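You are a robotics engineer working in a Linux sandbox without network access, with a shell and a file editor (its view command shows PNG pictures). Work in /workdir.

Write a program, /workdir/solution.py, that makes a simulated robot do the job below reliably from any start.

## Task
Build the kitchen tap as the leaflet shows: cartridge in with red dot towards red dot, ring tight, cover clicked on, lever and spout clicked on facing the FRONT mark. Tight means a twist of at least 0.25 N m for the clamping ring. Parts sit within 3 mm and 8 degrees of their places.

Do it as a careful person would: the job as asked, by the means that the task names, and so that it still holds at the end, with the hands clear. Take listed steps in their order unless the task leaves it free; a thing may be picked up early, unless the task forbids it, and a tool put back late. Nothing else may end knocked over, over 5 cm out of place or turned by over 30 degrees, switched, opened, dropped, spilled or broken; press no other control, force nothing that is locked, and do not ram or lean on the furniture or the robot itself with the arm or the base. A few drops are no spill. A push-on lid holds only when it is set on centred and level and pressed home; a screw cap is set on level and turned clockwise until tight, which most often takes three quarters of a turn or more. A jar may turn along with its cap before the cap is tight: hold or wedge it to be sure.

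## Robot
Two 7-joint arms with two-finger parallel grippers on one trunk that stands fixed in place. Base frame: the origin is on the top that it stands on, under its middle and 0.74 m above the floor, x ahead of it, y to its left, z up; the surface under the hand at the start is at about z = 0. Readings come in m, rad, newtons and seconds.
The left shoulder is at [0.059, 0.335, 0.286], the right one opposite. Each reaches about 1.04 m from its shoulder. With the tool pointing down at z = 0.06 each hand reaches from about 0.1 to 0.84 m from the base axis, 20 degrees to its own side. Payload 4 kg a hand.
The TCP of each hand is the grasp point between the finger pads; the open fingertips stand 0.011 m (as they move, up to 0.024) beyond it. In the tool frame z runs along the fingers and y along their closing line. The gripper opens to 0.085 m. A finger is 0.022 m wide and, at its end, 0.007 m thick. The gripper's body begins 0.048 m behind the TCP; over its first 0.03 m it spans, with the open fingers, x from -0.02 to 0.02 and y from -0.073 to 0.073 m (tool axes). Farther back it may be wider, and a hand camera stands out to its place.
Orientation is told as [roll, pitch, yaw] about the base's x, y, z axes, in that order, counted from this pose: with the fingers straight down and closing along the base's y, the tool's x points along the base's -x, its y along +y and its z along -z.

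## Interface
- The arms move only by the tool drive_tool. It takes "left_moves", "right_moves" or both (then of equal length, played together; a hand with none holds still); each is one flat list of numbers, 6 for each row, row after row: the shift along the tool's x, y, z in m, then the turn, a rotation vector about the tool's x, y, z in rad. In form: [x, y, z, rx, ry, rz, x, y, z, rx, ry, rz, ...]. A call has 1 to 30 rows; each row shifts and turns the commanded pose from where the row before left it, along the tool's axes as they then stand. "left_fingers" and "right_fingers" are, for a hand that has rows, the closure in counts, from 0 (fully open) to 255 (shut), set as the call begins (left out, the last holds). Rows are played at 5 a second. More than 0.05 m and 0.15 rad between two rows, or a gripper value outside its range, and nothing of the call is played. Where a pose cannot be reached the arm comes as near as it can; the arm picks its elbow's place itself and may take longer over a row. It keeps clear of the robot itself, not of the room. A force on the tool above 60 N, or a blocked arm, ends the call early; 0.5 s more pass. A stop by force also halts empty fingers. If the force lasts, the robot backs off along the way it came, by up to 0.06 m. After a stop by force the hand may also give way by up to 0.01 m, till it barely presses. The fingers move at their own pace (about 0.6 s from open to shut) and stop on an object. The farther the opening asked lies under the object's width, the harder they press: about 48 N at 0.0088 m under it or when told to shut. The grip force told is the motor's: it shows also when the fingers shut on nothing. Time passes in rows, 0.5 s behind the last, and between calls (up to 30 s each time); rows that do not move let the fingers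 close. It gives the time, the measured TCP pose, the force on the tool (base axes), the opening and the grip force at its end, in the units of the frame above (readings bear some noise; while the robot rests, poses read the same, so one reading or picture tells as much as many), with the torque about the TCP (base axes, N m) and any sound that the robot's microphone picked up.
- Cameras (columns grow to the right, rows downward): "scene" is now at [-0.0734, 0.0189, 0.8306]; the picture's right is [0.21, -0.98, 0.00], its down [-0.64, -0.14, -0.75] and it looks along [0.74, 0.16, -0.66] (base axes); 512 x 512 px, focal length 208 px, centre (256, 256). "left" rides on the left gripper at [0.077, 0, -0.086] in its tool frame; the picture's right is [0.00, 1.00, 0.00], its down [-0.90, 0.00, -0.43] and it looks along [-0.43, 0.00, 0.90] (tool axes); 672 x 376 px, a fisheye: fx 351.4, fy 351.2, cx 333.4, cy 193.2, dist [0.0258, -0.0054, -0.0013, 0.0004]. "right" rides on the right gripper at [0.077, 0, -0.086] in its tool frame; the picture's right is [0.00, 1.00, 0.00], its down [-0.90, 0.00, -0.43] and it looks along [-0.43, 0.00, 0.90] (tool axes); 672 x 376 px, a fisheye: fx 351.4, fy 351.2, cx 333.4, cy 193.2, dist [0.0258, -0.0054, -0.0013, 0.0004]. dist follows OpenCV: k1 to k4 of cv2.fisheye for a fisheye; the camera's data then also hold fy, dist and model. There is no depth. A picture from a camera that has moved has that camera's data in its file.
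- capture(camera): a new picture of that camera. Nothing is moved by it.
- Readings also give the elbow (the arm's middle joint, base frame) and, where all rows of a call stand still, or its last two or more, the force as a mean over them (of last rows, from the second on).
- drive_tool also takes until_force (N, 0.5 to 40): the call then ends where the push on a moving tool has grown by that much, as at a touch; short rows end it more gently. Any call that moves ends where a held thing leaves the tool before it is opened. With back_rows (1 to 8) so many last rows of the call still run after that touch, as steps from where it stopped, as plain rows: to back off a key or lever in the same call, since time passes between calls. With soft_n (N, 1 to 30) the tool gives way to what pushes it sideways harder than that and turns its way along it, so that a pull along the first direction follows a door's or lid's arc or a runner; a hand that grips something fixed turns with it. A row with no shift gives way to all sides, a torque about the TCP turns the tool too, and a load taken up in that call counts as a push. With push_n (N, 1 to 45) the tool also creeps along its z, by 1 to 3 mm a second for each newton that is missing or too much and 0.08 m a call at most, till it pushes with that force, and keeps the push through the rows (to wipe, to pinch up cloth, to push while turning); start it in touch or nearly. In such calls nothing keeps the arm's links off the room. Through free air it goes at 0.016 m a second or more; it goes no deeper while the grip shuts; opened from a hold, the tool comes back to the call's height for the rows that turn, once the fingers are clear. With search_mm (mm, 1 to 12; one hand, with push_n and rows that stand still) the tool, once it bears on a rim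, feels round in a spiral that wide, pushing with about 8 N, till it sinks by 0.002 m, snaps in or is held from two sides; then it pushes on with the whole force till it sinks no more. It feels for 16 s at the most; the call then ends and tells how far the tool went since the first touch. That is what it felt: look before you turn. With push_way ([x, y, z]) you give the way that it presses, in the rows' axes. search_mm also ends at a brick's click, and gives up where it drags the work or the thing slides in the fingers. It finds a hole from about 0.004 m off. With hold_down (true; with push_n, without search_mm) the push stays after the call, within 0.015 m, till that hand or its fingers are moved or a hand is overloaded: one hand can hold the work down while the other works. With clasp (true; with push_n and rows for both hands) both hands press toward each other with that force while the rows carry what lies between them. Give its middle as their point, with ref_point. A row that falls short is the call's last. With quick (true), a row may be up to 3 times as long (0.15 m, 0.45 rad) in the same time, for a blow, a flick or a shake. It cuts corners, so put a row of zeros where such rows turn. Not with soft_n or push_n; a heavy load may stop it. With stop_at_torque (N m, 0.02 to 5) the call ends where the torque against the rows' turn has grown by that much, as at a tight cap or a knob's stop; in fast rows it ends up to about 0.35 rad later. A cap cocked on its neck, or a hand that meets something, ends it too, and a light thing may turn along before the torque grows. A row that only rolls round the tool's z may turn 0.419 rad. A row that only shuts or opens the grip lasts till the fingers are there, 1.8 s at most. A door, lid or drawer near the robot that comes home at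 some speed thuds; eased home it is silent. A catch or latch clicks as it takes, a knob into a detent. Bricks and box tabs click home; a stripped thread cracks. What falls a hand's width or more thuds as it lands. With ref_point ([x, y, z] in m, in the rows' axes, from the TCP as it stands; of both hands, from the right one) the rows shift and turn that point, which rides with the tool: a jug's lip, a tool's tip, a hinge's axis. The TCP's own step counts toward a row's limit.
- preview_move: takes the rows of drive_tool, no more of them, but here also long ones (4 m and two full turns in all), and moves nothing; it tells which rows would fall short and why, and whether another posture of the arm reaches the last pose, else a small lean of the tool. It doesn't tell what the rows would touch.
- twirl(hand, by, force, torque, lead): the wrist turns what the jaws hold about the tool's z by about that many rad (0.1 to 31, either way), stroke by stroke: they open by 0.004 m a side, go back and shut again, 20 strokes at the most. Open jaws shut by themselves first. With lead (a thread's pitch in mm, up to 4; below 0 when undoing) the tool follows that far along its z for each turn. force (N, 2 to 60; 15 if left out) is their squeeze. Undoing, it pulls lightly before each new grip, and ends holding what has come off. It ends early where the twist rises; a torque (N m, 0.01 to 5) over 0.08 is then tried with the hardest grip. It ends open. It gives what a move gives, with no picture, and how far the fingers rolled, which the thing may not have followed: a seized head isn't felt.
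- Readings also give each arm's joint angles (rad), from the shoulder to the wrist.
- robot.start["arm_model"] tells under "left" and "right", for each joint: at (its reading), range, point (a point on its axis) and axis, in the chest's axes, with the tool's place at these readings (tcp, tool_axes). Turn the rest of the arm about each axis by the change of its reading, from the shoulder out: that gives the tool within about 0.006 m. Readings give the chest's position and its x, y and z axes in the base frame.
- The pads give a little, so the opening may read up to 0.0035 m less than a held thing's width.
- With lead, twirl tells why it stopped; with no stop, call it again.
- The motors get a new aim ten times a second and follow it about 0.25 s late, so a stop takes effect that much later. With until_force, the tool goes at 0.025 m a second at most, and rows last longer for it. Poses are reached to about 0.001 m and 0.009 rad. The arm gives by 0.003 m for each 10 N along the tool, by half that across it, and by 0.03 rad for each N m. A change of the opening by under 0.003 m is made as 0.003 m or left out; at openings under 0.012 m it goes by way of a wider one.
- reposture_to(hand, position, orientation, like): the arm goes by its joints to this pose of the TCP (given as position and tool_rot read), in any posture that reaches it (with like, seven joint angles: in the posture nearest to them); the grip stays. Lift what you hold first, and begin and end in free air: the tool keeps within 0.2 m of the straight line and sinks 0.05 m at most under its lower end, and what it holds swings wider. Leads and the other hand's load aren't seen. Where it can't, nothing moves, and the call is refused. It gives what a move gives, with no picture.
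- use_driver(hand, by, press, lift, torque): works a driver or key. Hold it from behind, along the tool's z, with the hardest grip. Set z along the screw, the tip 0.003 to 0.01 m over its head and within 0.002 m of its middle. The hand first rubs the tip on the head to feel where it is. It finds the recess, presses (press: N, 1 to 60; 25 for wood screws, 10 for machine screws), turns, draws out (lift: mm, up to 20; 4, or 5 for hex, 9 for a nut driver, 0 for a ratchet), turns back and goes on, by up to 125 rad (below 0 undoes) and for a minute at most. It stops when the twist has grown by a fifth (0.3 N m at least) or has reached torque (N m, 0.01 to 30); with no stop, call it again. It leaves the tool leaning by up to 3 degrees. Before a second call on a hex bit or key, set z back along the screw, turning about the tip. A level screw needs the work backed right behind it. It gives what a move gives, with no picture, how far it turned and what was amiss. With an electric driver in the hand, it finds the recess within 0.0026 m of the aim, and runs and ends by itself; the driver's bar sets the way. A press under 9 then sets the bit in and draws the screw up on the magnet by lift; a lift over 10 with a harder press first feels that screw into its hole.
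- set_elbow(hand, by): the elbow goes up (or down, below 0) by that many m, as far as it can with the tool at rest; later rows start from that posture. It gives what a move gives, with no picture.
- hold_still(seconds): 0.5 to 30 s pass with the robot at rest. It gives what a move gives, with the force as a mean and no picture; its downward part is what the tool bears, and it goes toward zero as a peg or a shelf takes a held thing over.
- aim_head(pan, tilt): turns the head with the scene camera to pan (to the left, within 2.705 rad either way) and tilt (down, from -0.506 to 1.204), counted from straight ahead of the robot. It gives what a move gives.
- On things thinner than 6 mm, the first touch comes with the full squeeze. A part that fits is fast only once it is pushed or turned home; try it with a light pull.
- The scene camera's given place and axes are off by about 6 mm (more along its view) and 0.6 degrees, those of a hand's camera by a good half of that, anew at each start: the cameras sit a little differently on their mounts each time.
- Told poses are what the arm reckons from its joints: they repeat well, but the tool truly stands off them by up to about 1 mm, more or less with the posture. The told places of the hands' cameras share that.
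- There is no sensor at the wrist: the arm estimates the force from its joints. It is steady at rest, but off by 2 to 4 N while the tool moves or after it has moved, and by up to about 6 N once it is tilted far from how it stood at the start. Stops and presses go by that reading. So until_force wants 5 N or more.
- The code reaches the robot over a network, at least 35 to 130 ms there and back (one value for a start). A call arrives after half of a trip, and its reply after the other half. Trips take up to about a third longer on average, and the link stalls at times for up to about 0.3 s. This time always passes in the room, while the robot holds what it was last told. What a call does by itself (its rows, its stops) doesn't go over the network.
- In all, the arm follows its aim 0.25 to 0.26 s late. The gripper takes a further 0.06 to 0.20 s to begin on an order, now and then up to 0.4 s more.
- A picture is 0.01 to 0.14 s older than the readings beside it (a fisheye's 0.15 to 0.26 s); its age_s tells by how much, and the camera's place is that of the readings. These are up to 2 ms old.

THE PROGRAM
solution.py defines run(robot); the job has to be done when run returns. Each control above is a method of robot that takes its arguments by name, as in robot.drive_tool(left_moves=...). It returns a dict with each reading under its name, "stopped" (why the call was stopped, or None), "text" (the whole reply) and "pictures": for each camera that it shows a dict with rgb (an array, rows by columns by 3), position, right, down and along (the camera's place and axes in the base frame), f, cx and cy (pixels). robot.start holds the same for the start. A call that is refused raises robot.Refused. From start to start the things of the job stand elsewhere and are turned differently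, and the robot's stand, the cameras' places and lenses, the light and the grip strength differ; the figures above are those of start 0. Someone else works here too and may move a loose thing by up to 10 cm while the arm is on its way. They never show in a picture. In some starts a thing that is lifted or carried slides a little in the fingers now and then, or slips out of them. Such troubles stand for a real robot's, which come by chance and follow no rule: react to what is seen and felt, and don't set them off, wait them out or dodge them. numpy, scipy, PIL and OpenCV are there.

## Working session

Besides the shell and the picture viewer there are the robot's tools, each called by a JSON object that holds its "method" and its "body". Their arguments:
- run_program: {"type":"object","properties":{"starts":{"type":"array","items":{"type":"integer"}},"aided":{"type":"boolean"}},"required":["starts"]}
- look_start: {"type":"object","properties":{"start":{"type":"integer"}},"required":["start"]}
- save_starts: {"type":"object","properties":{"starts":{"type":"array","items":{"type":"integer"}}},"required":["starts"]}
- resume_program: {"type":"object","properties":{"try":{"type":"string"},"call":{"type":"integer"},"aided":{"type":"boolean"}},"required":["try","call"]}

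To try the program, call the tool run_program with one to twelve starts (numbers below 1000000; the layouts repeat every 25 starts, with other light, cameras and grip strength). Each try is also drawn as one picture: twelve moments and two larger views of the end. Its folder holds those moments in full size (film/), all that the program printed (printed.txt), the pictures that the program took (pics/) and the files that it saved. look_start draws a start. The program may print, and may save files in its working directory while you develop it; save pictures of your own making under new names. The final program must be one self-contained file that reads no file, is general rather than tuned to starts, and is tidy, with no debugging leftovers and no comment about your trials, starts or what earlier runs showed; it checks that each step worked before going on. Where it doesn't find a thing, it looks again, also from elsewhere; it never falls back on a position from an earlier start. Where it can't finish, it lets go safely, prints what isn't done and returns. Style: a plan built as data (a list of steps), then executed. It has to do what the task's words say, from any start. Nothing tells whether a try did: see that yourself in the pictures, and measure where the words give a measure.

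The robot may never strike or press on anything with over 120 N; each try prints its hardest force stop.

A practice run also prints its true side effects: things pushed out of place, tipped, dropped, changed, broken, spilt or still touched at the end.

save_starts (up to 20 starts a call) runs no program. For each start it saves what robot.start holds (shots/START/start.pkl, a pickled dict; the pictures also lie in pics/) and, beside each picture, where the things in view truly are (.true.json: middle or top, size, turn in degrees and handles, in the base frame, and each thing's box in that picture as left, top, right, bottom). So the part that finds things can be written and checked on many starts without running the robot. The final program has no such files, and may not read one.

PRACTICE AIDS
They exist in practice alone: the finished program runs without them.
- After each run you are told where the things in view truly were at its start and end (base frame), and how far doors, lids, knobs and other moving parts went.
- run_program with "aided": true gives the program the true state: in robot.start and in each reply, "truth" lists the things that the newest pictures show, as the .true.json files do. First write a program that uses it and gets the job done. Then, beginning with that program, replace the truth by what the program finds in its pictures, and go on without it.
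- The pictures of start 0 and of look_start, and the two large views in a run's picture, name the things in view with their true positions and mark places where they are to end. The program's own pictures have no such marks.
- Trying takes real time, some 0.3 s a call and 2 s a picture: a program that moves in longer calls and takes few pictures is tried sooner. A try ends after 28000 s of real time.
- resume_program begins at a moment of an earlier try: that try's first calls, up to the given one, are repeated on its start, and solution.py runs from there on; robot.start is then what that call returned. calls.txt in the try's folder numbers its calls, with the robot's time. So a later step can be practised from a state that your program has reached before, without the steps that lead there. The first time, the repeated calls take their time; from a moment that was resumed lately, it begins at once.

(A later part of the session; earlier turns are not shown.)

```bash
cd /workdir/dev; cat src/40_motion.py
```

```text
# ---------------------------------------------------------------------------- arms and hands

TOOL_DOWN = turn(Y, np.pi)
LINK_RADIUS = 0.055
FULL_GAP = 0.085
ALOFT = shift(0.52, 0, 0.42) @ turn(Z, np.pi) @ TOOL_DOWN
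TABLE = Body(Box((-600, 1400), (-1000, 1000), (-50, 0)))
TRUNK = Body(Pipe(60, [(0, 0, 0), (-80, 0, 850)]))


def zyz_angles(turns, flipped):
    """The angles about z, y and z that make each turn; flipped picks the other of the two sets."""
    angles = np.c_[np.arctan2(turns[:, 1, 2], turns[:, 0, 2]),
                   np.arccos(np.clip(turns[:, 2, 2], -1, 1)),
                   np.arctan2(turns[:, 2, 1], -turns[:, 2, 0])]
    other = (angles * (1, -1, 1) + (2 * np.pi, np.pi, 2 * np.pi)) % (2 * np.pi) - np.pi
    return np.where(flipped, other, angles)


class Arm:
    """Where joint angles put an arm, and which joint angles reach a pose."""

    CHOICES = grid(np.arange(-80, 81, 10) * DEG, (0, 1), (0, 1))
    JOINT_ROOM = np.array([0.25, 0.15, 0.25, 0.07, 0.25, 0.12, 0.3])

    def __init__(self, start, side):
        model = start["arm_model"][side]
        chest = frame(start["chest position"], np.transpose(start["chest axes"]))
        self.read_at = np.array(model["at"])
        self.points = carry(chest, model["point"])
        self.axes = unit(model["axis"] @ chest[:3, :3].T)
        self.tool = chest @ frame(model["tcp"], np.transpose(model["tool_axes"]))
        self.low, self.high = np.transpose(model["range"])
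        (self.upright,), (links,) = self.forward(np.zeros((1, 7)))
        self.shoulder = links[0]
        self.lengths = np.diff(np.r_[links[:, 2], self.upright[2, 3]])
        nudged = self.forward(np.eye(7) * 0.1)[0]
        self.signs = np.sign([twist(pose @ inverse(self.upright))[3:].sum() for pose in nudged])
        self.roll_sign = np.sign(self.axes[6] @ self.tool[:3, 2])
        self.outward = np.sign(self.shoulder[1])

    def forward(self, joints):
        """The tool's pose and the places of shoulder, elbow and wrist for rows of angles."""
        pose, places = np.eye(4), []
        for point, axis, angles in zip(self.points, self.axes, (joints - self.read_at).T):
            step = np.tile(np.eye(4), (len(joints), 1, 1))
            step[:, :3, :3] = Rotation.from_rotvec(np.outer(angles, axis)).as_matrix()
            step[:, :3, 3] = point - step[:, :3, :3] @ point
            pose = pose @ step
            places.append((pose @ np.r_[point, 1])[:, :3])
        return pose @ self.tool, np.stack(places[1::2], 1)

    def solutions(self, pose):
        """Joint angles for every swivel of the elbow and every branch; NaN where they don't do."""
        upper, lower, hand = self.lengths
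        swivel, flip_shoulder, flip_wrist = self.CHOICES.T[..., None]
        line = np.tile(pose[:3, 3] - hand * pose[:3, 2] - self.shoulder, (len(swivel), 1))
        for _ in range(3):
            squared = (line ** 2).sum(1, keepdims=True)
            bend = np.arccos(np.clip((squared - upper ** 2 - lower ** 2) / (2 * upper * lower), -1, 1))
            rise = np.arctan2(lower * np.sin(bend), upper + lower * np.cos(bend))
            left = unit(np.cross(Z, line))
            out = np.cross(unit(line), left) * np.cos(swivel) + left * np.sin(swivel)
            along, hinge = unit(line) * np.cos(rise) + out * np.sin(rise), np.cross(out, unit(line))
            upper_arm = np.stack([np.cross(hinge, along), hinge, along], -1)
            forearm = upper_arm @ Rotation.from_rotvec(bend * Y).as_matrix()
            wrist = forearm.transpose(0, 2, 1) @ pose[:3, :3] @ self.upright[:3, :3].T
            joints = self.signs * np.c_[zyz_angles(upper_arm, flip_shoulder), bend,
                                        zyz_angles(wrist, flip_wrist)]
            miss = pose[:3, 3] - self.forward(joints)[0][:, :3, 3]
            line = line + miss
        usable = ((joints > self.low + self.JOINT_ROOM) & (joints < self.high - self.JOINT_ROOM)
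                  & (np.linalg.norm(miss, axis=1, keepdims=True) < 0.008))
        return np.where(usable.all(1, keepdims=True), joints, np.nan)

    def postures(self, poses):
        """Ways to pass through nearby poses in one posture, with how awkward each is."""
        joints = np.array([self.solutions(pose) for pose in poses])
        room = np.minimum(joints - self.low, self.high - joints)[..., ::2]
        awkward = (np.exp(-room / 0.35).sum(-1) * 3
                   + 2 * np.exp(-(joints[..., [1, 5]] / 0.35) ** 2).sum(-1)
                   + 4 * np.exp(-joints[..., 3] / 0.4)).max(0)
        awkward += (self.CHOICES[:, 0] * self.outward - 0.25) ** 2
        usable = np.isfinite(awkward) & (np.abs(np.diff(joints, axis=0)) < 1.7).all((0, 2))
        return joints[:, usable], awkward[usable]

    def stages(self, first, last):
        """Joint angles to halt at, so that the tool never strays far from a straight line."""
        places = self.forward(np.linspace(first, last, 15))[0][:, :3, 3]
        line = Pipe(0, (places[[0, -1]] + [[0], [1e-6]]) / MM)
        if line.distance(places).max() < 0.16 and places[:, 2].min() > places[[0, -1], 2].min() - 0.035:
            return [last]
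        return self.stages(first, (first + last) / 2) + self.stages((first + last) / 2, last)

    def link_points(self, joints):
        shoulder, elbow, wrist = np.moveaxis(self.forward(joints)[1], 1, 0)
        return np.stack([shoulder + (elbow - shoulder) * part for part in (0.5, 0.65, 0.8)]
                        + [elbow + (wrist - elbow) * part for part in np.linspace(0, 1, 7)], 1)


def clearance(points, bodies, within=0.03):
    """The least distance of each set of points from the bodies, up to a limit."""
    return np.min([np.full(points.shape[:-2], within)]
                  + [body.nearness(points, within).min(-1) for body in bodies], axis=0)


def along_poses(poses, points):
    poses = np.asarray(poses)
    return points @ poses[:, :3, :3].transpose(0, 2, 1) + poses[:, None, :3, 3]


@functools.lru_cache(64)
def finger_points(gap, step):
    body = gripper(gap)
    return np.vstack([body.skin(step)] + [box.corners() for box in body.solids])


def has_room(poses, gaps, obstacles):
    """Whether the hand, at each of the openings, touches nothing at any of the poses."""
    if clearance(along_poses(poses, WRIST.skin(0.012)), obstacles, 0.01).min() < 0.007:
        return False
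    return all(clearance(along_poses(poses, finger_points(gap, step)), obstacles, 0.003).min() > MM
               for step in (0.03, 0.005) for gap in gaps)


def between(first, last, count):
    step = twist(inverse(first) @ last)
    return [first @ untwist(step * part) for part in np.linspace(0, 1, count + 1)[1:]]


class Unreachable(Setback):
    """A move could not be begun."""


class Missing(Setback):
    """A thorough search has failed."""


class Slip(Setback):
    """A part has left the fingers."""

    def __init__(self, part, body):
        super().__init__(f"the {part.name} slipped out of the fingers")
        self.part, self.body = part, body


class Link:
    """The robot, its newest readings and the snaps that it has heard."""

    def __init__(self, robot):
        self.robot, self.readings, self.snaps = robot, robot.start, 0

    def call(self, control, **arguments):
        try:
            self.readings = getattr(self.robot, control)(**arguments)
        except self.robot.Refused as refusal:
            raise Unreachable(f"{control} was refused: {refusal}") from None
        self.snaps += any("heard" in line and ("snap" in line or "click" in line)
                          for line in self.readings["text"].splitlines())
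        return self.readings

    def picture(self, camera):
        return self.robot.capture(camera=camera)["pictures"][camera]


@dataclass
class Load:
    """A part in a hand."""
    part: Part
    hold: np.ndarray        # its pose in the tool's frame
    width: float
    origin: np.ndarray      # the pose that it was taken from
    swivel: float = 0       # the turn about its seat with which it is to enter

    @property
    def grip(self):
        return Grip(inverse(self.hold), self.width)


class Hand:
    def __init__(self, link, side):
        self.link, self.side = link, side
        self.arm = Arm(link.readings, side)
        self.camera = Camera()
        self.load = None
        self.lens = inverse(self.pose) @ View(link.readings["pictures"][side], self.camera, ()).told

    def reading(self, name):
        return np.array(self.link.readings[f"{self.side}_{name}"], float)

    @property
    def pose(self):
        axes = Rotation.from_euler("xyz", self.reading("tool_rot")).as_matrix()
        return frame(self.reading("position"), axes) @ TOOL_DOWN

    @property
    def joints(self):
        return self.reading("joint angles")

    @property
    def gap(self):
        return float(np.clip(self.reading("finger_gap"), 0, FULL_GAP))

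    @property
    def push(self):
        """How hard the tool bears down."""
        return self.reading("ft_force")[2]

    @property
    def pads(self):
        """The frame of the tool, moved out to where the fingers bear on its load."""
        return self.pose @ shift(0, 0, finger_reach(self.gap) - 5 * MM)

    def bodies(self):
        """The arm, the gripper and the wrist."""
        links = self.arm.forward(self.joints[None])[1][0] / MM
        gap = self.load.width + 2 * MM if self.load else self.gap
        return [Body(Pipe(LINK_RADIUS / MM, [links[0] * (1, 1, 0), *links])),
                gripper(gap).at(self.pose), WRIST.at(self.pose)]

    @property
    def held(self):
        """What it holds, where that now is."""
        return self.load.part.shape.at(self.pose @ self.load.hold)

    def do(self, control, **arguments):
        """Runs a control and makes sure that the load is still there. Tells why it was stopped."""
        stopped = self.link.call(control, **arguments)["stopped"]
        if self.load and self.gap < 0.6 * self.load.width - 2 * MM:
            lost, self.load = Slip(self.load.part, self.held), None
            raise lost
        return stopped

    def drive(self, rows, **options):
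        moves = {f"{self.side}_moves": [float(number) for number in np.ravel(rows)]}
        return self.do("drive_tool", **moves, **options)

    def slide(self, pose, step=0.02, **options):
        """Moves straight to a pose. Tells why it was stopped, if it was."""
        distance, angle = apart(self.pose, pose)
        poses = [self.pose, *between(self.pose, pose, int(max(distance / step, angle / 0.1)) + 1)]
        rows = [twist(inverse(first) @ second) for first, second in zip(poses, poses[1:])]
        for first in range(0, len(rows), 30):
            stopped = self.drive(rows[first:first + 30], **options)
            if stopped:
                return stopped
        return None

    def settle(self, seconds=0.7):
        self.do("hold_still", seconds=seconds)

    def rise(self, height):
        self.slide(shift(0, 0, height) @ self.pose)

    def bear_down(self, force, seconds=1, **options):
        """Pushes straight down. The push stays until the next move takes it back."""
        way = (-Z @ self.pose[:3, :3]).tolist()
        self.drive(np.zeros((int(5 * seconds), 6)), push_n=force, push_way=way, **options)

    def line_up(self, pose):
        """Goes to a nearby pose in free air as exactly as the readings allow."""
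        for _ in range(4):
            self.settle(0.5)
            distance, angle = apart(self.pose, pose)
            if distance < 0.15 * MM and angle < 0.2 * DEG:
                return
            self.slide(pose)

    def roll_to(self, angle):
        """Rolls the tool about its own axis till the wrist's last joint stands at an angle."""
        roll = (angle - self.joints[6]) * self.arm.roll_sign
        count = int(abs(roll) / 0.3) + 1
        self.drive([np.r_[0, 0, 0, roll / count * Z]] * count)

    def fingers(self, gap):
        counts = int(round(255 * (1 - np.clip(gap / FULL_GAP, 0, 1))))
        self.drive(np.zeros(6), **{f"{self.side}_fingers": counts})

    def reposture(self, pose, joints):
        angles = Rotation.from_matrix((pose @ TOOL_DOWN)[:3, :3]).as_euler("xyz")
        stopped = self.do("reposture_to", hand=self.side, position=pose[:3, 3].tolist(),
                          orientation=angles.tolist(), like=joints.tolist())
        if stopped or apart(self.pose, pose)[0] > 0.01:
            raise Setback(f"the {self.side} hand was stopped on its way ({stopped})")

    def vantage(self, target, distance, lean, azimuth):
        """The tool's pose from which its camera looks at a point."""
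        out = (turn(Z, azimuth) @ turn(Y, lean))[:3, 2]
        right = -turn(Z, azimuth)[:3, 1]
        axes = np.c_[right, np.cross(right, out), -out]
        return frame(target + out * distance, axes) @ turn(X, -6 * DEG) @ inverse(self.lens)

    def postures(self, poses, obstacles):
        """Joint angles at the first pose from which all poses are reached, by rising cost."""
        joints, awkward = self.arm.postures(poses)
        if not len(awkward):
            return []
        links = np.hstack([self.arm.link_points(each) for each in joints])
        free = clearance(links, obstacles, 0.1) > LINK_RADIUS + 0.025
        cost = awkward + np.abs(joints[0] - self.joints) @ (0.4, 0.4, 0.4, 0.2, 0.3, 0.3, 0.1)
        return [(cost[index], joints[0, index]) for index in np.argsort(cost) if free[index]]

    def hull(self):
        """Points all over the hand and what it holds, in the tool's frame."""
        points = [finger_points(self.gap, 0.015), WRIST.skin(0.03)]
        if self.load:
            points.append(self.load.part.shape.at(self.load.hold).skin(0.01))
        return np.vstack(points)

    def leg_is_clear(self, first, last, obstacles, margin):
        joints = np.linspace(first, last, int(np.abs(last - first).max() / 0.06) + 5)
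        links = clearance(self.arm.link_points(joints), obstacles, LINK_RADIUS + 0.02)
        if links.min() < min(links[0], links[-1]) - 0.005:
            return False
        poses = self.arm.forward(joints)[0]
        gone, left = (np.linalg.norm(poses[:, :3, 3] - poses[end, :3, 3], axis=1) for end in (0, -1))
        room = clearance(along_poses(poses, self.hull()), obstacles, 0.03)
        wanted = np.minimum(margin, np.minimum(room[0] + 0.1 * gone, room[-1] + 0.1 * left) - 0.003)
        return (room > wanted).all()

    def routes(self, poses, obstacles):
        """Clear ways to the first pose, each a list of joint angles; low and direct ones first."""
        def nearest(pose, joints):
            options = self.arm.solutions(pose)
            change = np.nan_to_num(np.abs(options - joints).sum(1), nan=np.inf)
            return [options[change.argmin()]] if change.min() < 3 else []

        def raised(pose, joints, height):
            above = shift(0, 0, height - pose[2, 3]) @ pose
            is_free = clearance(carry(above, self.hull()), obstacles) > 0.015
            return nearest(above, joints) if is_free and height > pose[2, 3] + 0.02 else []

        def over(goals):
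            return [raised(self.pose, self.joints, height) + raised(poses[0], joints, height) + [joints]
                    for height, joints in itertools.product((0, 0.17, 0.23, 0.3, 0.38), goals)]

        def kinds():
            goals = [joints for _, joints in self.postures(poses, obstacles)]
            yield over(goals[:1])
            yield over(goals[1:16:3])
            yield [raised(self.pose, self.joints, 0.38) + [aloft] + raised(poses[0], joints, 0.38) + [joints]
                   for joints in goals[:4:3] for _, aloft in self.postures([ALOFT], obstacles)[:9:2]]

        is_clear = functools.cache(lambda first, last, margin: self.leg_is_clear(
            np.array(first), np.array(last), obstacles, margin))
        for kind in kinds():
            routes = dict.fromkeys(tuple(map(tuple, [self.joints, *route])) for route in kind)
            for margin, route in itertools.product((0.028, 0.015), routes):
                legs = list(zip(route, route[1:]))
                if all(is_clear(*leg, margin) for leg in legs):
                    yield [stage for leg in legs for stage in self.arm.stages(*np.array(leg))]

    def reach(self, options, obstacles):
        """Goes to the first pose of the easiest option, and tells which that was, or None.

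        An option is a cost and the poses that the hand has to be able to go on to.
        """
        ranked = sorted((cost + posture[0], index) for index, (cost, poses) in enumerate(options)
                        for posture in self.postures(poses, obstacles)[:1])
        for _, index in ranked[:8]:
            for route in itertools.islice(self.routes(options[index][1], obstacles), 4):
                try:
                    for joints in route[:-1]:
                        self.reposture(self.arm.forward(joints[None])[0][0], joints)
                    self.reposture(options[index][1][0], route[-1])
                    return index
                except Unreachable:
                    continue
        return None
```

```bash
cd /workdir/dev; cat src/50_bench.py src/60_lookout.py
```

```text
# ---------------------------------------------------------------------------- the bench

# How readily a fit shifts (mm) and turns (degrees) a body along and about x, y and z.
FLAT_GIVE = (10, 10, 1, 0.2, 0.2, 5)
LOOSE_GIVE = (4, 4, 4, 8, 8, 10)
SPIN_GIVE = (1, 1, 1, 2, 2, 15)
CLOSE_GIVE = (1, 1, 0.4, 0.5, 0.5, 1)
SLAB_GIVE = (1, 1, 1, 0.1, 0.1, 0.2)
GRIP_GIVE = (1, 0.3, 0.2, 0.2, 0.2, 0.5)
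SLIDE_GIVE = (0.5, 0.3, 2, 0.2, 0.2, 0.5)
PIVOT_GIVE = (3, 0.3, 3, 0.5, 6, 1.5)

# The support from which a thing is worth a closer look, from which it counts as seen, and from
# which a part in the fingers is taken to sit as it is thought to.
LIKELY, SURE, PLAIN = 0.17, 0.26, 0.34


class Bench:
    """What stands where on the table, as last seen."""

    def __init__(self):
        self.places = {}
        self.fitted = []
        self.unexplored = []

    def seat(self, part):
        return self.places[slab] @ part.seat

    def body(self, thing):
        return thing.shape.at(self.seat(thing) if thing in self.fitted else self.places[thing])

    def things(self, *without):
        return [thing for thing in self.places if thing not in without]

    def sight(self, views, *without, more=()):
        return Sight(views, [*map(self.body, self.things(*without)), *more])

    def obstacles(self, *without):
        return [TABLE, TRUNK, *self.unexplored] + [
            thing.room.at(self.places[thing]) if thing.room else self.body(thing)
            for thing in self.things(*without)]

    def offset(self, part, pose):
        """How far a pose of a part is from its seat: sideways, in height, in tilt and in turn."""
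        mouth = shift(0, 0, part.entry)
        off = inverse(self.seat(part) @ mouth) @ pose @ mouth
        return np.linalg.norm(off[:2, 3]), off[2, 3], tilt(off), abs(heading(off)) * (not part.is_round)

    def has_entered(self, part, pose, fully=False):
        """Whether the tap guides a part; with fully, whether only force takes it any deeper."""
        aside, height, tilted, turned = self.offset(part, pose)
        highest = part.loose + 2.5 * MM if fully else part.entry - 4 * MM
        return (aside < 4.5 * MM and -3 * MM < height < highest and tilted < 9 * DEG
                and turned < part.swivel + 25 * DEG)

    def could_lie(self, thing, body):
        """Whether a body would rest on something where it is, and not stick in it."""
        skin = body.skin(0.004 if thing in PARTS else 0.02)
        others = [TABLE, *map(self.body, self.things(thing))]
        room = np.min([other.nearness(skin, 0.01) for other in others], axis=0)
        printed = leaflet in self.things(thing) and np.mean(
            leaflet.room.at(self.places[leaflet]).distance(skin) < 0) > 0.15
        return room.min() < 5 * MM and np.mean(room < -3 * MM) < 0.1 and not printed

    def candidates(self, thing, views, centre, half, cell=2.5 * MM, leaning=False):
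        """Where in a square a thing may be, with the support for each place; the best first."""
        sight = self.sight(views, thing)
        slices = Field(sight, centre, half, cell)
        ups = thing.leaning_ups if leaning else thing.ups
        peaks = [peak for up in ups for peak in slices.sweep(
            thing.shape, resting(up), thing.floors, thing.is_round and abs(up[2]) == 1, 2 if leaning else 5)]
        seeds = [seed for _, seed in sorted(peaks, key=lambda peak: -peak[0])[:30]]
        seeds += [thing.shape.at(pose) for pose in self.usual_poses(thing)
                  if np.abs(pose[:2, 3] - centre[:2]).max() < half]
        give, spin_give = (LOOSE_GIVE, SPIN_GIVE) if thing in PARTS else (FLAT_GIVE, FLAT_GIVE)
        bodies = [sight.fit(seed, give) for seed in seeds]
        rated = [(sight.support(body), body) for body in bodies if self.could_lie(thing, body)]
        kept = []
        for support, body in sorted(rated, key=lambda pair: -pair[0]):
            if support > LIKELY / 2 and all(np.linalg.norm(body.middle - other.middle) > 0.02
                                            for _, other in kept):
                body = sight.best_fit([body.at(body.pose @ turn(Z, angle))
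                                       for angle in around(thing.spins)], spin_give)
                kept.append((sight.support(body), body))
        return sorted([pair for pair in kept if pair[0] > LIKELY], key=lambda pair: -pair[0])

    def usual_poses(self, thing):
        poses = [self.places[thing]] if thing in self.places else []
        if thing in PARTS:
            poses += [self.seat(thing) @ shift(0, 0, part * thing.entry) for part in (0, 0.5, 1)]
            if thing.holder is not None:
                poses.append(self.places[thing.board] @ thing.holder)
        return poses

    def note(self, thing, views, centre, half, cell=2.5 * MM):
        """Notes a thing at its likeliest place in the pictures. Tells whether it has one."""
        found = self.candidates(thing, views, centre, half, cell)
        if found:
            self.places[thing] = found[0][1].pose
        return bool(found)

    def refresh(self, views, centre):
        """Follows whatever near a point is no longer where it was."""
        for thing in self.things(leaflet, *self.fitted):
            body, sight = self.body(thing), self.sight(views, thing)
            if (np.linalg.norm(body.middle - centre) < 0.22
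                    and sight.support(sight.fit(body, CLOSE_GIVE)) < SURE):
                self.note(thing, views, body.middle, 0.15)

    def search_spots(self, part, first):
        """Points around which to look for a part, in order."""
        spots = [first] + [self.body(thing).middle for thing in (part.board, slab, *BOARDS)]
        spots += [first + 0.2 * way for way in level_ways(6)]
        return thinned([np.r_[spot[:2], 0.02] for spot in spots], 0.08)

    def free_spots(self, part, near):
        """Places on the boards with room around them, well apart; near and roomy ones first."""
        on_board = grid(spread(-0.07, 0.07, 0.02), spread(-0.1, 0.1, 0.02), [BOARD_TOP])
        spots = np.vstack([carry(self.places[board], on_board) for board in BOARDS])
        others = [fixture.at(self.places[board]) for board, fixture in zip(BOARDS, (RAILS, PEGS))]
        others += [self.body(thing) for thing in self.things(part, *BOARDS)]
        room = clearance(spots[:, None] + np.outer((0.01, 0.06, 0.11), Z), others, 0.08)
        order = np.argsort(np.linalg.norm(spots - near, axis=1) - 4 * room)
        return thinned(spots[order][room[order] > 0.03], 0.055)


# ---------------------------------------------------------------------------- looking

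HEAD_AIMS = [(0, 0.85), (0, 1.1), (0.5, 0.85), (-0.5, 0.85), (0, 0.6)]
PARK_HEIGHT = 0.42
UNSEEN = Body(Box((150, 1400), (-1000, 1000), (-50, 300)))

# Standpoints of a hand's camera: its distance, its lean and its azimuth (in degrees, from the
# way that the arm reaches), and how far aside of the target it aims.
SLAB_VIEWS = [(0.27, 15, -130, 0.03, 0), (0.23, 40, -75, 0, 0.04), (0.21, 20, -20, -0.03, 0),
              (0.24, 42, 30, 0, -0.04), (0.21, 22, 80, 0.02, 0.02), (0.25, 35, 130, 0, 0)]
WIDE_VIEWS = [(0.34, 18, azimuth, 0, 0) for azimuth in (110, 0, -110)]
CLOSE_VIEWS = [(0.16, 35, azimuth, 0, 0) for azimuth in (-70, 70)]


class Lookout:
    """Works with one hand at a time and keeps the bench up to date."""

    def __init__(self, robot):
        self.link = Link(robot)
        self.hands = [Hand(self.link, side) for side in ("left", "right")]
        self.hand = None
        self.bench = Bench()

    @property
    def other(self):
        return next(hand for hand in self.hands if hand is not self.hand)

    def obstacles(self, *without):
        other = self.other
        load = [other.held] if other.load else []
        return [*self.bench.obstacles(*without), *other.bodies(), *load]

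    def hands_for(self, point):
        """Both hands, the handier for a point first."""
        return sorted(self.hands, key=lambda hand: np.linalg.norm(point - hand.arm.shoulder)
                      - 0.1 * (hand is self.hand))

    def park(self):
        """Takes the hand at work out to its own side, above everything."""
        if self.hand is None:
            return
        side = self.hand.arm.outward
        options = [(0, [shift(0.36, 0.48 * side, PARK_HEIGHT) @ turn(Z, yaw * side * DEG) @ TOOL_DOWN])
                   for yaw in (-90, -45, -135)]
        if self.hand.reach(options, self.obstacles()) is None:
            raise Setback(f"the {self.hand.side} hand finds no way aside")
        self.hand = None

    def use(self, hand):
        if self.hand is not hand:
            self.park()
            self.hand = hand
        if not hand.camera.calibrated:
            self.learn_camera()

    def look(self):
        hand = self.hand
        hand.settle()
        return View(self.link.picture(hand.side), hand.camera, hand.bodies()[:2] + self.other.bodies())

    def view_from(self, target, distance, lean, azimuth):
        """A picture of a point from a standpoint or from near it, or None."""
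        hand, obstacles, options = self.hand, self.obstacles(), []
        if hand.gap < FULL_GAP - 2 * MM:
            hand.fingers(FULL_GAP)
        for turned, farther in itertools.product((0, 20, -20, 40, -40, 65, -65), (0, 0.04, 0.1)):
            pose = hand.vantage(target, distance + farther, lean, azimuth + turned * DEG)
            if clearance(carry(pose, hand.hull()), obstacles) > 0.025:
                options.append((abs(turned) / 10 + farther * 60, [pose]))
        return None if hand.reach(options, obstacles) is None else self.look()

    def views(self, target, standpoints, margin=0):
        outward = bearing(target - self.hand.arm.shoulder)
        views = [self.view_from(target + (*aside, 0), distance + margin, lean * DEG, outward + azimuth * DEG)
                 for distance, lean, azimuth, *aside in standpoints]
        views = [view for view in views if view]
        if len(views) < 2:
            raise Unreachable("the hand finds no standpoints to look from")
        return views

    def side_view(self):
        """A picture of the held part by the other hand, along the closing line, or None."""
        worker, helper = self.hand, self.other
        target, closing = worker.held.middle, worker.pose[:3, 1]
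        ways = sorted((closing, -closing), key=(target - helper.arm.shoulder).dot)
        self.hand = helper
        try:
            views = (self.view_from(target, 0.26, 55 * DEG, bearing(way)) for way in ways)
            view = next(filter(None, views), None) if helper.camera.calibrated else None
            self.park()
        finally:
            self.hand = worker
        return view

    def learn_camera(self):
        """Calibrates the hand's camera on the slab, and then places the slab exactly."""
        bench, views = self.bench, []
        for margin in (0, 0.03):
            centre = bench.body(slab).middle
            views += self.views(centre, SLAB_VIEWS, margin)
            balance_colours(views, bench.body(slab))
            calibrate(views, bench.body(slab))
            if bench.note(slab, views[:3], centre, 0.14, 4 * MM) and calibrate(views, bench.body(slab)):
                bench.places[slab] = bench.sight(views, slab).fit(bench.body(slab), FLAT_GIVE).pose
                balance_colours(views, bench.body(slab))
                self.hand.camera.calibrated = True
                return
        raise Setback(f"the {self.hand.side} camera could not be calibrated")

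    def overview(self):
        """Finds the leaflet and the slab with the head's camera; gives the boards' poses."""
        bench, camera, ahead = self.bench, Camera(), np.array([0.45, 0, 0])
        bench.places, bench.unexplored = {}, [UNSEEN]
        for hand in self.hands:
            hand.rise(PARK_HEIGHT - hand.pose[2, 3])
        for self.hand in self.hands:
            self.park()
        bench.unexplored = []
        for pan, tilt_down in HEAD_AIMS:
            self.link.call("aim_head", pan=pan, tilt=tilt_down)
            self.hands[0].settle()
            arms = [body for hand in self.hands for body in hand.bodies()]
            views = [View(self.link.picture("scene"), camera, arms)]
            if all(thing in bench.places or bench.note(thing, views, ahead, 0.7, 6 * MM)
                   for thing in (leaflet, slab)):
                balance_colours(views, bench.body(slab))
                found = bench.candidates(any_board, views, bench.body(slab).middle, 0.55, 6 * MM)
                boards = [body.pose for _, body in found]
                others = [pose for pose in boards if apart(pose, boards[0])[0] > 0.18]
                if others:
                    return [boards[0], others[0]]
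        raise Setback("the slab, the boards and the leaflet were not all found")

    def take_stock(self):
        """Finds the slab, tells the boards apart and notes where the parts lie."""
        bench, surveys = self.bench, []
        boards = sorted(self.overview(), key=lambda pose: -pose[1, 3])
        rough = bench.body(slab).middle
        bench.unexplored = [BOARD_ROOM.at(pose) for pose in boards]
        for pose in boards:
            views = self.survey(pose[:3, 3])
            found = bench.candidates(any_board, views, pose[:3, 3], 0.2, 4 * MM)
            if not found:
                raise Setback("a board is not where it seemed to be")
            pose = found[0][1].pose
            surveys.append((bench.sight(views).support(PEGS.at(pose)), pose, views))
        surveys.sort(key=lambda survey: survey[0])
        bench.places.update({board: pose for board, (_, pose, _) in zip(BOARDS, surveys)})
        bench.places[leaflet] = shift(bench.body(slab).middle - rough) @ bench.places[leaflet]
        bench.unexplored = []
        for part in PARTS:
            _, pose, views = surveys[BOARDS.index(part.board)]
            if not bench.note(part, views, pose[:3, 3], 0.24) and part.holder is not None:
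                bench.places[part] = pose @ part.holder

    def survey(self, centre):
        self.use(self.hands_for(centre)[0])
        return self.views(centre, WIDE_VIEWS)

    def examine(self, part, guess):
        """Looks closely where a part is thought to be, and notes it if it is seen there."""
        bench = self.bench
        self.use(self.hands_for(guess.middle)[0])
        size = np.linalg.norm(guess.skin(0.01) - guess.middle, axis=1).max()
        views = self.views(guess.middle, CLOSE_VIEWS, size)
        if apart(guess.pose, bench.seat(part))[0] < 0.05:
            bench.places[slab] = bench.sight(views, slab).fit(bench.body(slab), SLAB_GIVE).pose
        bench.places[part] = guess.pose
        for support, body in bench.candidates(part, views, guess.middle, size + 0.04)[:1]:
            if support > SURE and np.linalg.norm(body.middle - guess.middle) < 0.03:
                bench.places[part] = body.pose
                return True
        del bench.places[part]
        return False

    def find(self, part, near=None):
        """Notes exactly how a part lies. If it isn't where it was, it is searched for."""
        bench = self.bench
        if part in bench.places:
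            guess = bench.body(part)
            near = guess.middle
            if self.examine(part, guess):
                return
        for centre in bench.search_spots(part, bench.body(part.board).middle if near is None else near):
            try:
                views = self.survey(centre)
                bench.refresh(views, centre)
                for cell, leaning in ((2.5 * MM, False), (3.5 * MM, True)):
                    for _, guess in bench.candidates(part, views, centre, 0.24, cell, leaning)[:2]:
                        bench.places[part] = guess.pose
                        if self.examine(part, guess):
                            return
            except Unreachable:
                continue
        raise Missing(f"the {part.name} is nowhere to be seen")
```

```bash
cd /workdir/dev; sed -n 1,330p src/70_fitter.py
```

```text
# ---------------------------------------------------------------------------- handling

GUARD = 12          # N: a touch that ends an approach
HOVER = 0.06        # above a seat, a part is clear of the tap
FIRM = 23           # N: a push that shows a part to be at its stop
TIGHT = 0.4         # N m
STROKE = 2.8        # a turn that stays in the middle of the wrist's range
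PRESSES = (12, 20, 27, 33, 39, 45, 45)


@dataclass
class Hold:
    """A grip that the hand has room for, with its opening and the poses on its way."""
    grip: Grip
    gap: float
    poses: list
    cost: float
    up: np.ndarray


def standoff(part, grip):
    """How far the tool has to draw back from a grip to be clear of the part."""
    behind = carry(inverse(grip.tool), part.shape.skin(0.004))[:, 2].min()
    return max(0.05, finger_reach(grip.width) - behind + 0.022)


def laid(part, up, spot, yaw):
    """The pose of a part that lies on a spot with one of its own directions up."""
    body = part.shape.at(turn(Z, yaw) @ resting(up))
    return shift(spot - (*body.middle[:2], body.creases(8)[:, 2].min())) @ body.pose


def least_fall(part, grip, up):
    """How far above a floor a part has to be let go for the hand to stay clear of that floor."""
    tool = laid(part, up, np.zeros(3), 0) @ grip.tool
    return max(0, 2 * MM - carry(tool, finger_points(grip.width + 0.012, 0.03))[:, 2].min(),
               8 * MM - carry(tool, WRIST.skin(0.012))[:, 2].min())


class Fitter(Lookout):
    """Takes parts, turns them over, sets them in and makes them fast."""

    def __init__(self, robot):
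        super().__init__(robot)
        self.clicked = set()
        self.lost_at = {}

    # ---- planning

    def hold_at(self, hand, part, pose, grip, cost=0, up=Z):
        """How a hand gets to a grip on a part that has a pose, or None."""
        tool, obstacles = pose @ grip.tool, self.bench.obstacles(part)
        way = [tool @ shift(0, 0, -back) for back in np.linspace(standoff(part, grip), 0, 6)]
        lifted = [shift(0, 0, height) @ tool for height in np.linspace(0, HOVER, 5)]
        poses = [way[0], tool, lifted[-1]]
        if has_room(lifted, [grip.width], obstacles) and hand.postures(poses, obstacles):
            for spare in (0.024, 0.010):
                if has_room(way, [grip.width + spare], obstacles + [part.shape.at(pose)]):
                    return Hold(grip, grip.width + spare, poses, cost + 4 * (spare < 0.02), up)
        return None

    def holds(self, hand, part, pose, grips, ups=(Z,)):
        """Holds by which a part can be taken from a pose and brought to stand with an up."""
        rated = []
        for grip in grips:
            tool, pointing = pose @ grip.tool, grip.tool[:3, 2]
            up = min(ups, key=pointing.dot)
            leans = np.arccos(np.clip([-tool[2, 2], -up @ pointing], -1, 1))
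            askew = np.abs([tool[2, 1], up @ grip.tool[:3, 1]])
            is_turned = up @ pose[2, :3] < 0.9
            if leans.max() < part.most_lean and askew[0] < 0.65 and askew[1] < (0.15 if is_turned else 0.5):
                rated.append((grip.cost + 4 * leans @ leans + 10 * askew.sum(), grip, up))
        for cost, grip, up in sorted(rated, key=lambda each: each[0]):
            hold = least_fall(part, grip, up) < 8 * MM and self.hold_at(hand, part, pose, grip, cost, up)
            if hold:
                yield hold

    def seatings(self, hand, part, grip):
        """Each swivel with which a part can be entered, and the tool's poses above and at the seat."""
        obstacles = self.bench.obstacles(part)
        for swivel in sorted(np.arange(-part.swivel, part.swivel + DEG, 30 * DEG), key=abs):
            poses = [self.bench.seat(part) @ turn(Z, swivel) @ shift(0, 0, height) @ grip.tool
                     for height in (HOVER, part.loose)]
            if has_room(poses, [grip.width], obstacles) and hand.postures(poses, obstacles):
                yield swivel, poses

    def fitting_holds(self, hand, part, pose):
        """Holds by which a part can be taken from a pose straight to its seat."""
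        return (hold for hold in itertools.islice(self.holds(hand, part, pose, part.grips), 12)
                if any(self.seatings(hand, part, hold.grip)))

    def leads_on(self, part, pose, stands):
        """Whether a hand can take a part from a pose to its seat or to one of the stands."""
        return any(any(self.fitting_holds(hand, part, pose))
                   or any(any(self.holds(hand, part, pose, part.handles, ups)) for ups in stands)
                   for hand in self.hands_for(pose[:3, 3]))

    def rests(self, hand, part, grip, up, near):
        """Poses on free spots in which a hand can let go of a part with a direction up."""
        others, fall = self.bench.obstacles(part), least_fall(part, grip, up)
        for spot, yaw in itertools.product(self.bench.free_spots(part, near)[:10], around(8)):
            pose = laid(part, up, spot + fall * Z, yaw)
            if (clearance(part.shape.at(pose).skin(0.006) + 0.006 * Z, others) > 0.005
                    and self.hold_at(hand, part, pose, grip)):
                yield pose

    # ---- taking and letting go

    def take(self, part, holds):
        """Closes the hand on a part by the easiest of the holds."""
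        hand, bench = self.hand, self.bench
        hand.fingers(min(hold.gap for hold in holds))
        choice = hand.reach([(hold.cost, hold.poses) for hold in holds], self.obstacles())
        if choice is None:
            raise Unreachable(f"the hand finds no way to the {part.name}")
        grip = holds[choice].grip
        if holds[choice].gap > hand.gap + 5 * MM:
            hand.fingers(holds[choice].gap)
        sight = bench.sight([self.look()], part)
        body = sight.fit(bench.body(part), CLOSE_GIVE)
        if sight.edge_support(body) < LIKELY:
            raise Setback(f"the {part.name} is no longer where it was")
        bench.places[part] = body.pose
        if hand.slide(body.pose @ grip.tool, until_force=GUARD):
            raise Setback(f"the hand met something on its way to the {part.name}")
        hand.line_up(body.pose @ grip.tool)
        hand.fingers(0)
        if not -4 * MM < hand.gap - grip.width < 2.5 * MM:
            raise Setback(f"the fingers missed the {part.name}")
        hand.load = Load(part, inverse(grip.tool), grip.width, body.pose)
        self.note_hold(bench.sight([self.look()], part).fit(hand.held, GRIP_GIVE, hand.pads))

    def note_hold(self, body):
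        self.hand.load.hold = inverse(self.hand.pose) @ body.pose

    def lift(self):
        del self.bench.places[self.hand.load.part]
        self.hand.rise(HOVER)

    def release(self):
        hand = self.hand
        load, hand.load = hand.load, None
        self.bench.places[load.part] = hand.pose @ load.hold
        hand.fingers(load.width + 0.012)
        return load

    def let_go(self):
        if self.hand.load:
            load = self.release()
            self.hand.slide(self.hand.pose @ shift(0, 0, -standoff(load.part, load.grip)))

    def check_hold(self, view):
        """Follows a part that has slid up or down in the fingers. Tells whether all is as it was."""
        hand = self.hand
        sight, expected = self.bench.sight([view], hand.load.part), hand.held
        steady = sight.fit(expected, GRIP_GIVE, hand.pads)
        slid = sight.best_fit([expected.at(shift(0, 0, rise * MM) @ expected.pose)
                               for rise in (-10, -7, -4, 4, 7, 10)], SLIDE_GIVE, hand.pads)
        body = slid if sight.edge_support(slid) > 1.15 * sight.edge_support(steady) else steady
        self.note_hold(body)
        return sight.edge_support(body) > PLAIN and np.linalg.norm(body.middle - expected.middle) < MM

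    def remeasure_hold(self, view):
        """Finds out anew how the part sits, with a second picture from the side if there is one."""
        hand, bench, beside = self.hand, self.bench, self.side_view()
        sight, body, pads = bench.sight([view], hand.load.part), hand.held, hand.pads
        if beside:
            stone = self.slab_in(beside)
            if stone:
                beside.told = bench.places[slab] @ stone.back @ beside.told
            sight = bench.sight([view, beside], hand.load.part)
        moves = [pads @ shift(across * MM, 0, along * MM) @ turn(Y, angle * DEG) @ inverse(pads)
                 for across, along, angle in grid((-3, 3), (-4, 0, 4), range(-35, 36, 5))]
        moved = sight.best_fit([body.at(move @ body.pose) for move in [np.eye(4), *moves]], PIVOT_GIVE, pads)
        if beside or sight.edge_support(moved) > 1.15 * sight.edge_support(body):
            body = moved
        if sight.edge_support(body) < (SURE + LIKELY) / 2:
            raise Setback(f"it is not clear how the {hand.load.part.name} sits in the hand")
        self.note_hold(body)

    def set_down(self, poses):
        """Lets go of the held part in the first of the poses that the hand gets to."""
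        hand, load = self.hand, self.hand.load
        for pose in poses:
            path = [shift(0, 0, height) @ pose @ load.grip.tool for height in (HOVER, 0)]
            if hand.reach([(0, path)], self.obstacles(load.part)) is not None:
                self.check_hold(self.look())
                hand.line_up(shift(0, 0, HOVER - 0.02) @ pose @ load.grip.tool)
                hand.slide(shift(0, 0, -MM) @ pose @ load.grip.tool, 0.004, until_force=GUARD)
                return self.let_go()
        raise Unreachable(f"there is no place to set the {load.part.name} down")

    def fetch(self, part):
        """Lifts a part by a grip that it can be fitted with. Tells whether there is one."""
        pose = self.bench.places[part]
        for hand in self.hands_for(pose[:3, 3]):
            holds = list(self.fitting_holds(hand, part, pose))
            if holds:
                self.use(hand)
                self.take(part, holds)
                self.lift()
                return True
        return False

    def turn_over(self, part):
        """Sets a part down on a free spot, as near to ready for fitting as one move gets it."""
        pose = self.bench.places[part]
        for (rank, ups), hand in itertools.product(enumerate(part.stands), self.hands_for(pose[:3, 3])):
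            for hold in itertools.islice(self.holds(hand, part, pose, part.handles, ups), 6):
                rests = (rest for rest in self.rests(hand, part, hold.grip, hold.up, pose[:3, 3])
                         if self.leads_on(part, rest, part.stands[:rank]))
                rests = list(itertools.islice(rests, 4))
                if rests:
                    self.use(hand)
                    self.take(part, [hold])
                    self.lift()
                    return self.set_down(rests)
        raise Unreachable(f"the {part.name} lies where it can't be taken")

    # ---- fitting

    def over_seat(self, height):
        load = self.hand.load
        return self.bench.seat(load.part) @ turn(Z, load.swivel) @ shift(0, 0, height) @ load.grip.tool

    def held_height(self):
        return self.bench.offset(self.hand.load.part, self.hand.held.pose)[1]

    def slab_in(self, view):
        """The slab as a picture shows it past the held part, or None."""
        hand, bench = self.hand, self.bench
        sight = bench.sight([view], slab, hand.load.part, more=[hand.held])
        body = sight.fit(bench.body(slab), SLAB_GIVE, bench.seat(hand.load.part))
        return body if sight.edge_support(body) > LIKELY else None

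    def aim(self, in_doubt=False):
        """Measures the held part and the slab anew, in one picture."""
        hand, part, view = self.hand, self.hand.load.part, self.look()
        unchanged = self.check_hold(view)
        stone = self.slab_in(view)
        if not stone:
            raise Setback("the slab is no longer where it was")
        self.bench.places[slab] = stone.pose
        if in_doubt or not unchanged:
            self.remeasure_hold(view)
            poses = [self.over_seat(part.entry + above) for above in (4 * MM, -4 * MM)]
            if not hand.postures(poses, self.obstacles(part)):
                raise Setback(f"the {part.name} has turned too far in the fingers")

    def insert(self, part):
        """Carries the held part to the tap and enters it."""
        hand, load, bench = self.hand, self.hand.load, self.bench
        seatings = list(self.seatings(hand, part, load.grip))
        choice = hand.reach([(0 if part.is_round else 8 * abs(swivel), poses) for swivel, poses in seatings],
                            self.obstacles(part))
        if choice is None:
            raise Unreachable(f"the hand finds no way to the tap with the {part.name}")
        load.swivel = seatings[choice][0]
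        for attempt in range(4):
            self.aim(in_doubt=attempt > 0)
            hand.line_up(self.over_seat(max(self.held_height(), part.entry + 4 * MM)))
            hand.slide(self.over_seat(part.entry + 4 * MM), until_force=GUARD)
            self.aim()
            hand.line_up(self.over_seat(part.entry + 2.5 * MM))
            hand.slide(self.over_seat(part.loose), 0.002, until_force=GUARD)
            hand.settle()
            if not bench.has_entered(part, hand.held.pose):
                hand.bear_down(10, search_mm=3)
            hand.bear_down(2)
            view = self.look()
            if not self.check_hold(view) and bench.has_entered(part, hand.held.pose):
                self.remeasure_hold(view)
            if bench.has_entered(part, hand.held.pose):
                return
            hand.rise(max(0.01, part.entry + 8 * MM - self.held_height()))
        raise Setback(f"the {part.name} does not enter")

    def press(self, part):
        """Pushes harder and harder till the part clicks or, if it has no click, is firmly down."""
        hand, snaps = self.hand, self.link.snaps
        for force in PRESSES:
            hand.bear_down(force, seconds=1.4, soft_n=3)
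            if self.link.snaps > snaps:
                self.clicked.add(part)
                break
            if not part.clicks and hand.push > FIRM and self.held_height() < MM:
                break
        hand.bear_down(1, seconds=2)

    def regrip(self, part):
        """Makes sure that a hand holds a part that has entered, firmly and from above."""
        if self.hand.load and (part.firm_grips or tilt(self.hand.pose @ TOOL_DOWN) > 25 * DEG):
            self.let_go()
            self.find(part)
        if self.hand.load:
            return
        seat, pose = self.bench.seat(part), self.bench.places[part]
        if not self.bench.has_entered(part, pose):
            raise Setback(f"the {part.name} has come out again")
        swivel = heading(inverse(seat) @ pose) * part.is_round
        for hand in self.hands_for(pose[:3, 3]):
            holds = list(itertools.islice(self.holds(hand, part, pose, part.firm_grips or part.grips), 12))
            for hold in holds:
                hold.poses[2:] = between(hold.poses[1], seat @ turn(Z, swivel) @ hold.grip.tool, 2)
            holds = [hold for hold in holds if hand.postures(hold.poses, self.bench.obstacles(part))]
            if holds:
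                self.use(hand)
                self.take(part, holds)
                hand.load.swivel = swivel
                hand.slide(self.over_seat(self.held_height()))
                return
        raise Unreachable(f"no hand gets at the {part.name} on the tap")

    def push_home(self, part):
        """Pushes a part home in the grip that holds it."""
        self.regrip(part)
        self.press(part)
        self.let_go()

    def press_home(self, part, gap):
        """Presses a part home with the fingertips on its top."""
        hand, bench = self.hand, self.bench
        self.let_go()
        hand.fingers(gap)
        top = bench.body(part).skin(0.004)[:, 2].max() + finger_reach(gap)
        options = [(0, [shift(bench.seat(part)[:2, 3], top + above) @ turn(Z, yaw) @ TOOL_DOWN
                        for above in (0.035, 0.002)])
                   for yaw in heading(hand.pose @ TOOL_DOWN) + around(4)]
```

```bash
cd /workdir/dev; sed -n '331,$p' src/70_fitter.py; cat src/80_plan.py
```

```text
        choice = hand.reach(options, self.obstacles())
        if choice is None:
            raise Unreachable(f"the hand finds no way onto the {part.name}")
        hand.slide(options[choice][1][1], until_force=GUARD)
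        self.press(part)
        hand.rise(0.04)

    def screw_tight(self, part):
        """Turns a part down its thread till the twist is well above what counts as tight."""
        self.regrip(part)
        hand, bench = self.hand, self.bench
        hand.bear_down(6, soft_n=3)
        hand.bear_down(1)
        self.release()
        grips = [bench.seat(part) @ turn(Z, angle) @ shift(0, 0, 3.5 * MM) @ part.grips[0].tool
                 for angle in around(180)]
        for _ in range(16):
            hand.roll_to(-STROKE / 2 * hand.arm.roll_sign)
            hand.line_up(min(grips, key=lambda pose: apart(pose, hand.pose)[1]))
            stopped = hand.do("twirl", hand=hand.side, by=STROKE, force=25, torque=TIGHT, lead=1.5)
            if stopped:
                break
        if "torque asked for" not in str(stopped):
            raise Setback(f"the {part.name} is not tight yet ({stopped})")
        bench.places[part] = bench.seat(part)
        hand.rise(0.05)

    def inspect(self, part):
        """Makes sure that a part is at its place, and fast."""
        self.find(part)
        aside, height, *angles = self.bench.offset(part, self.bench.places[part])
        if not self.bench.has_entered(part, self.bench.places[part]) or height > 2.7 * MM or max(angles) > 5.5 * DEG:
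            raise Setback(f"the {part.name} is {np.hypot(aside, height) / MM:.1f} mm and "
                          f"{max(angles) / DEG:.0f} degrees off its place")
        if part.clicks and part not in self.clicked:
            raise Setback(f"the {part.name} has not clicked")

    def recover(self, setback):
        """Leaves the hand empty and in free air."""
        hand = self.hand
        if isinstance(setback, Slip):
            self.bench.places.pop(setback.part, None)
            self.lost_at[setback.part] = setback.body.middle
        if hand is None:
            return
        if hand.load:
            self.put_away()
        if clearance(carry(hand.pose, hand.hull()), self.obstacles()) < 0.02:
            hand.fingers(hand.gap + 0.012)
            hand.slide(hand.pose @ shift(0, 0, -0.06))

    def put_away(self):
        """Puts the held part back where it came from, or else on a free spot."""
        hand, load, bench = self.hand, self.hand.load, self.bench
        hand.bear_down(1, seconds=0.4)
        if load.part in bench.places or bench.has_entered(load.part, hand.held.pose):
            return self.let_go()
        if clearance(hand.held.skin(0.006), bench.obstacles()) < 0.02:
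            hand.rise(0.04)
        back = [] if bench.has_entered(load.part, load.origin) else [load.origin]
        self.set_down(itertools.chain(back, self.rests(
            hand, load.part, load.grip, hand.held.pose[2, :3], hand.held.middle)))


# ---------------------------------------------------------------------------- the plan

@dataclass
class Step:
    goal: str
    part: Part
    fasten: Callable
    options: dict = field(default_factory=dict)


PLAN = [
    Step("cartridge in, red dot towards red dot", cartridge, Fitter.push_home),
    Step("clamping ring tight", ring, Fitter.screw_tight),
    Step("cover clicked on", cover, Fitter.press_home, {"gap": 0.031}),
    Step("lever clicked on, facing FRONT", lever, Fitter.press_home, {"gap": 0}),
    Step("spout clicked in, facing FRONT", spout, Fitter.push_home),
]
ATTEMPTS = 10


def perform(fitter, step):
    """Takes a part from wherever it is to being fast in its place."""
    part, bench = step.part, fitter.bench
    for _ in range(5):
        fitter.find(part, fitter.lost_at.pop(part, None))
        if bench.has_entered(part, bench.places[part], fully=True):
            break
        fitter.clicked.discard(part)
        if fitter.fetch(part):
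            fitter.insert(part)
            break
        fitter.turn_over(part)
    else:
        raise Setback(f"the {part.name} will not stand upright")
    step.fasten(fitter, part, **step.options)
    fitter.inspect(part)
    bench.fitted.append(part)


def persist(fitter, action, *arguments):
    """Tries an action till it works. Tells whether it did."""
    trouble = None
    for _ in range(ATTEMPTS):
        try:
            if trouble:
                fitter.recover(trouble)
            action(fitter, *arguments)
            return True
        except Setback as setback:
            print(f"Setback: {setback}")
            if isinstance(setback, Missing) and isinstance(trouble, Missing):
                break
            trouble = setback
    return False


def withdraw(fitter):
    fitter.recover(None)
    fitter.park()
    for fitter.hand in fitter.hands:
        fitter.park()


def run(robot):
    fitter = Fitter(robot)
    left_to_do = list(PLAN)
    if persist(fitter, Fitter.take_stock):
        while left_to_do and persist(fitter, perform, left_to_do[0]):
            print(f"Done: {left_to_do.pop(0).goal}")
    persist(fitter, withdraw)
    for step in left_to_do:
        print(f"NOT done: {step.goal}")
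```

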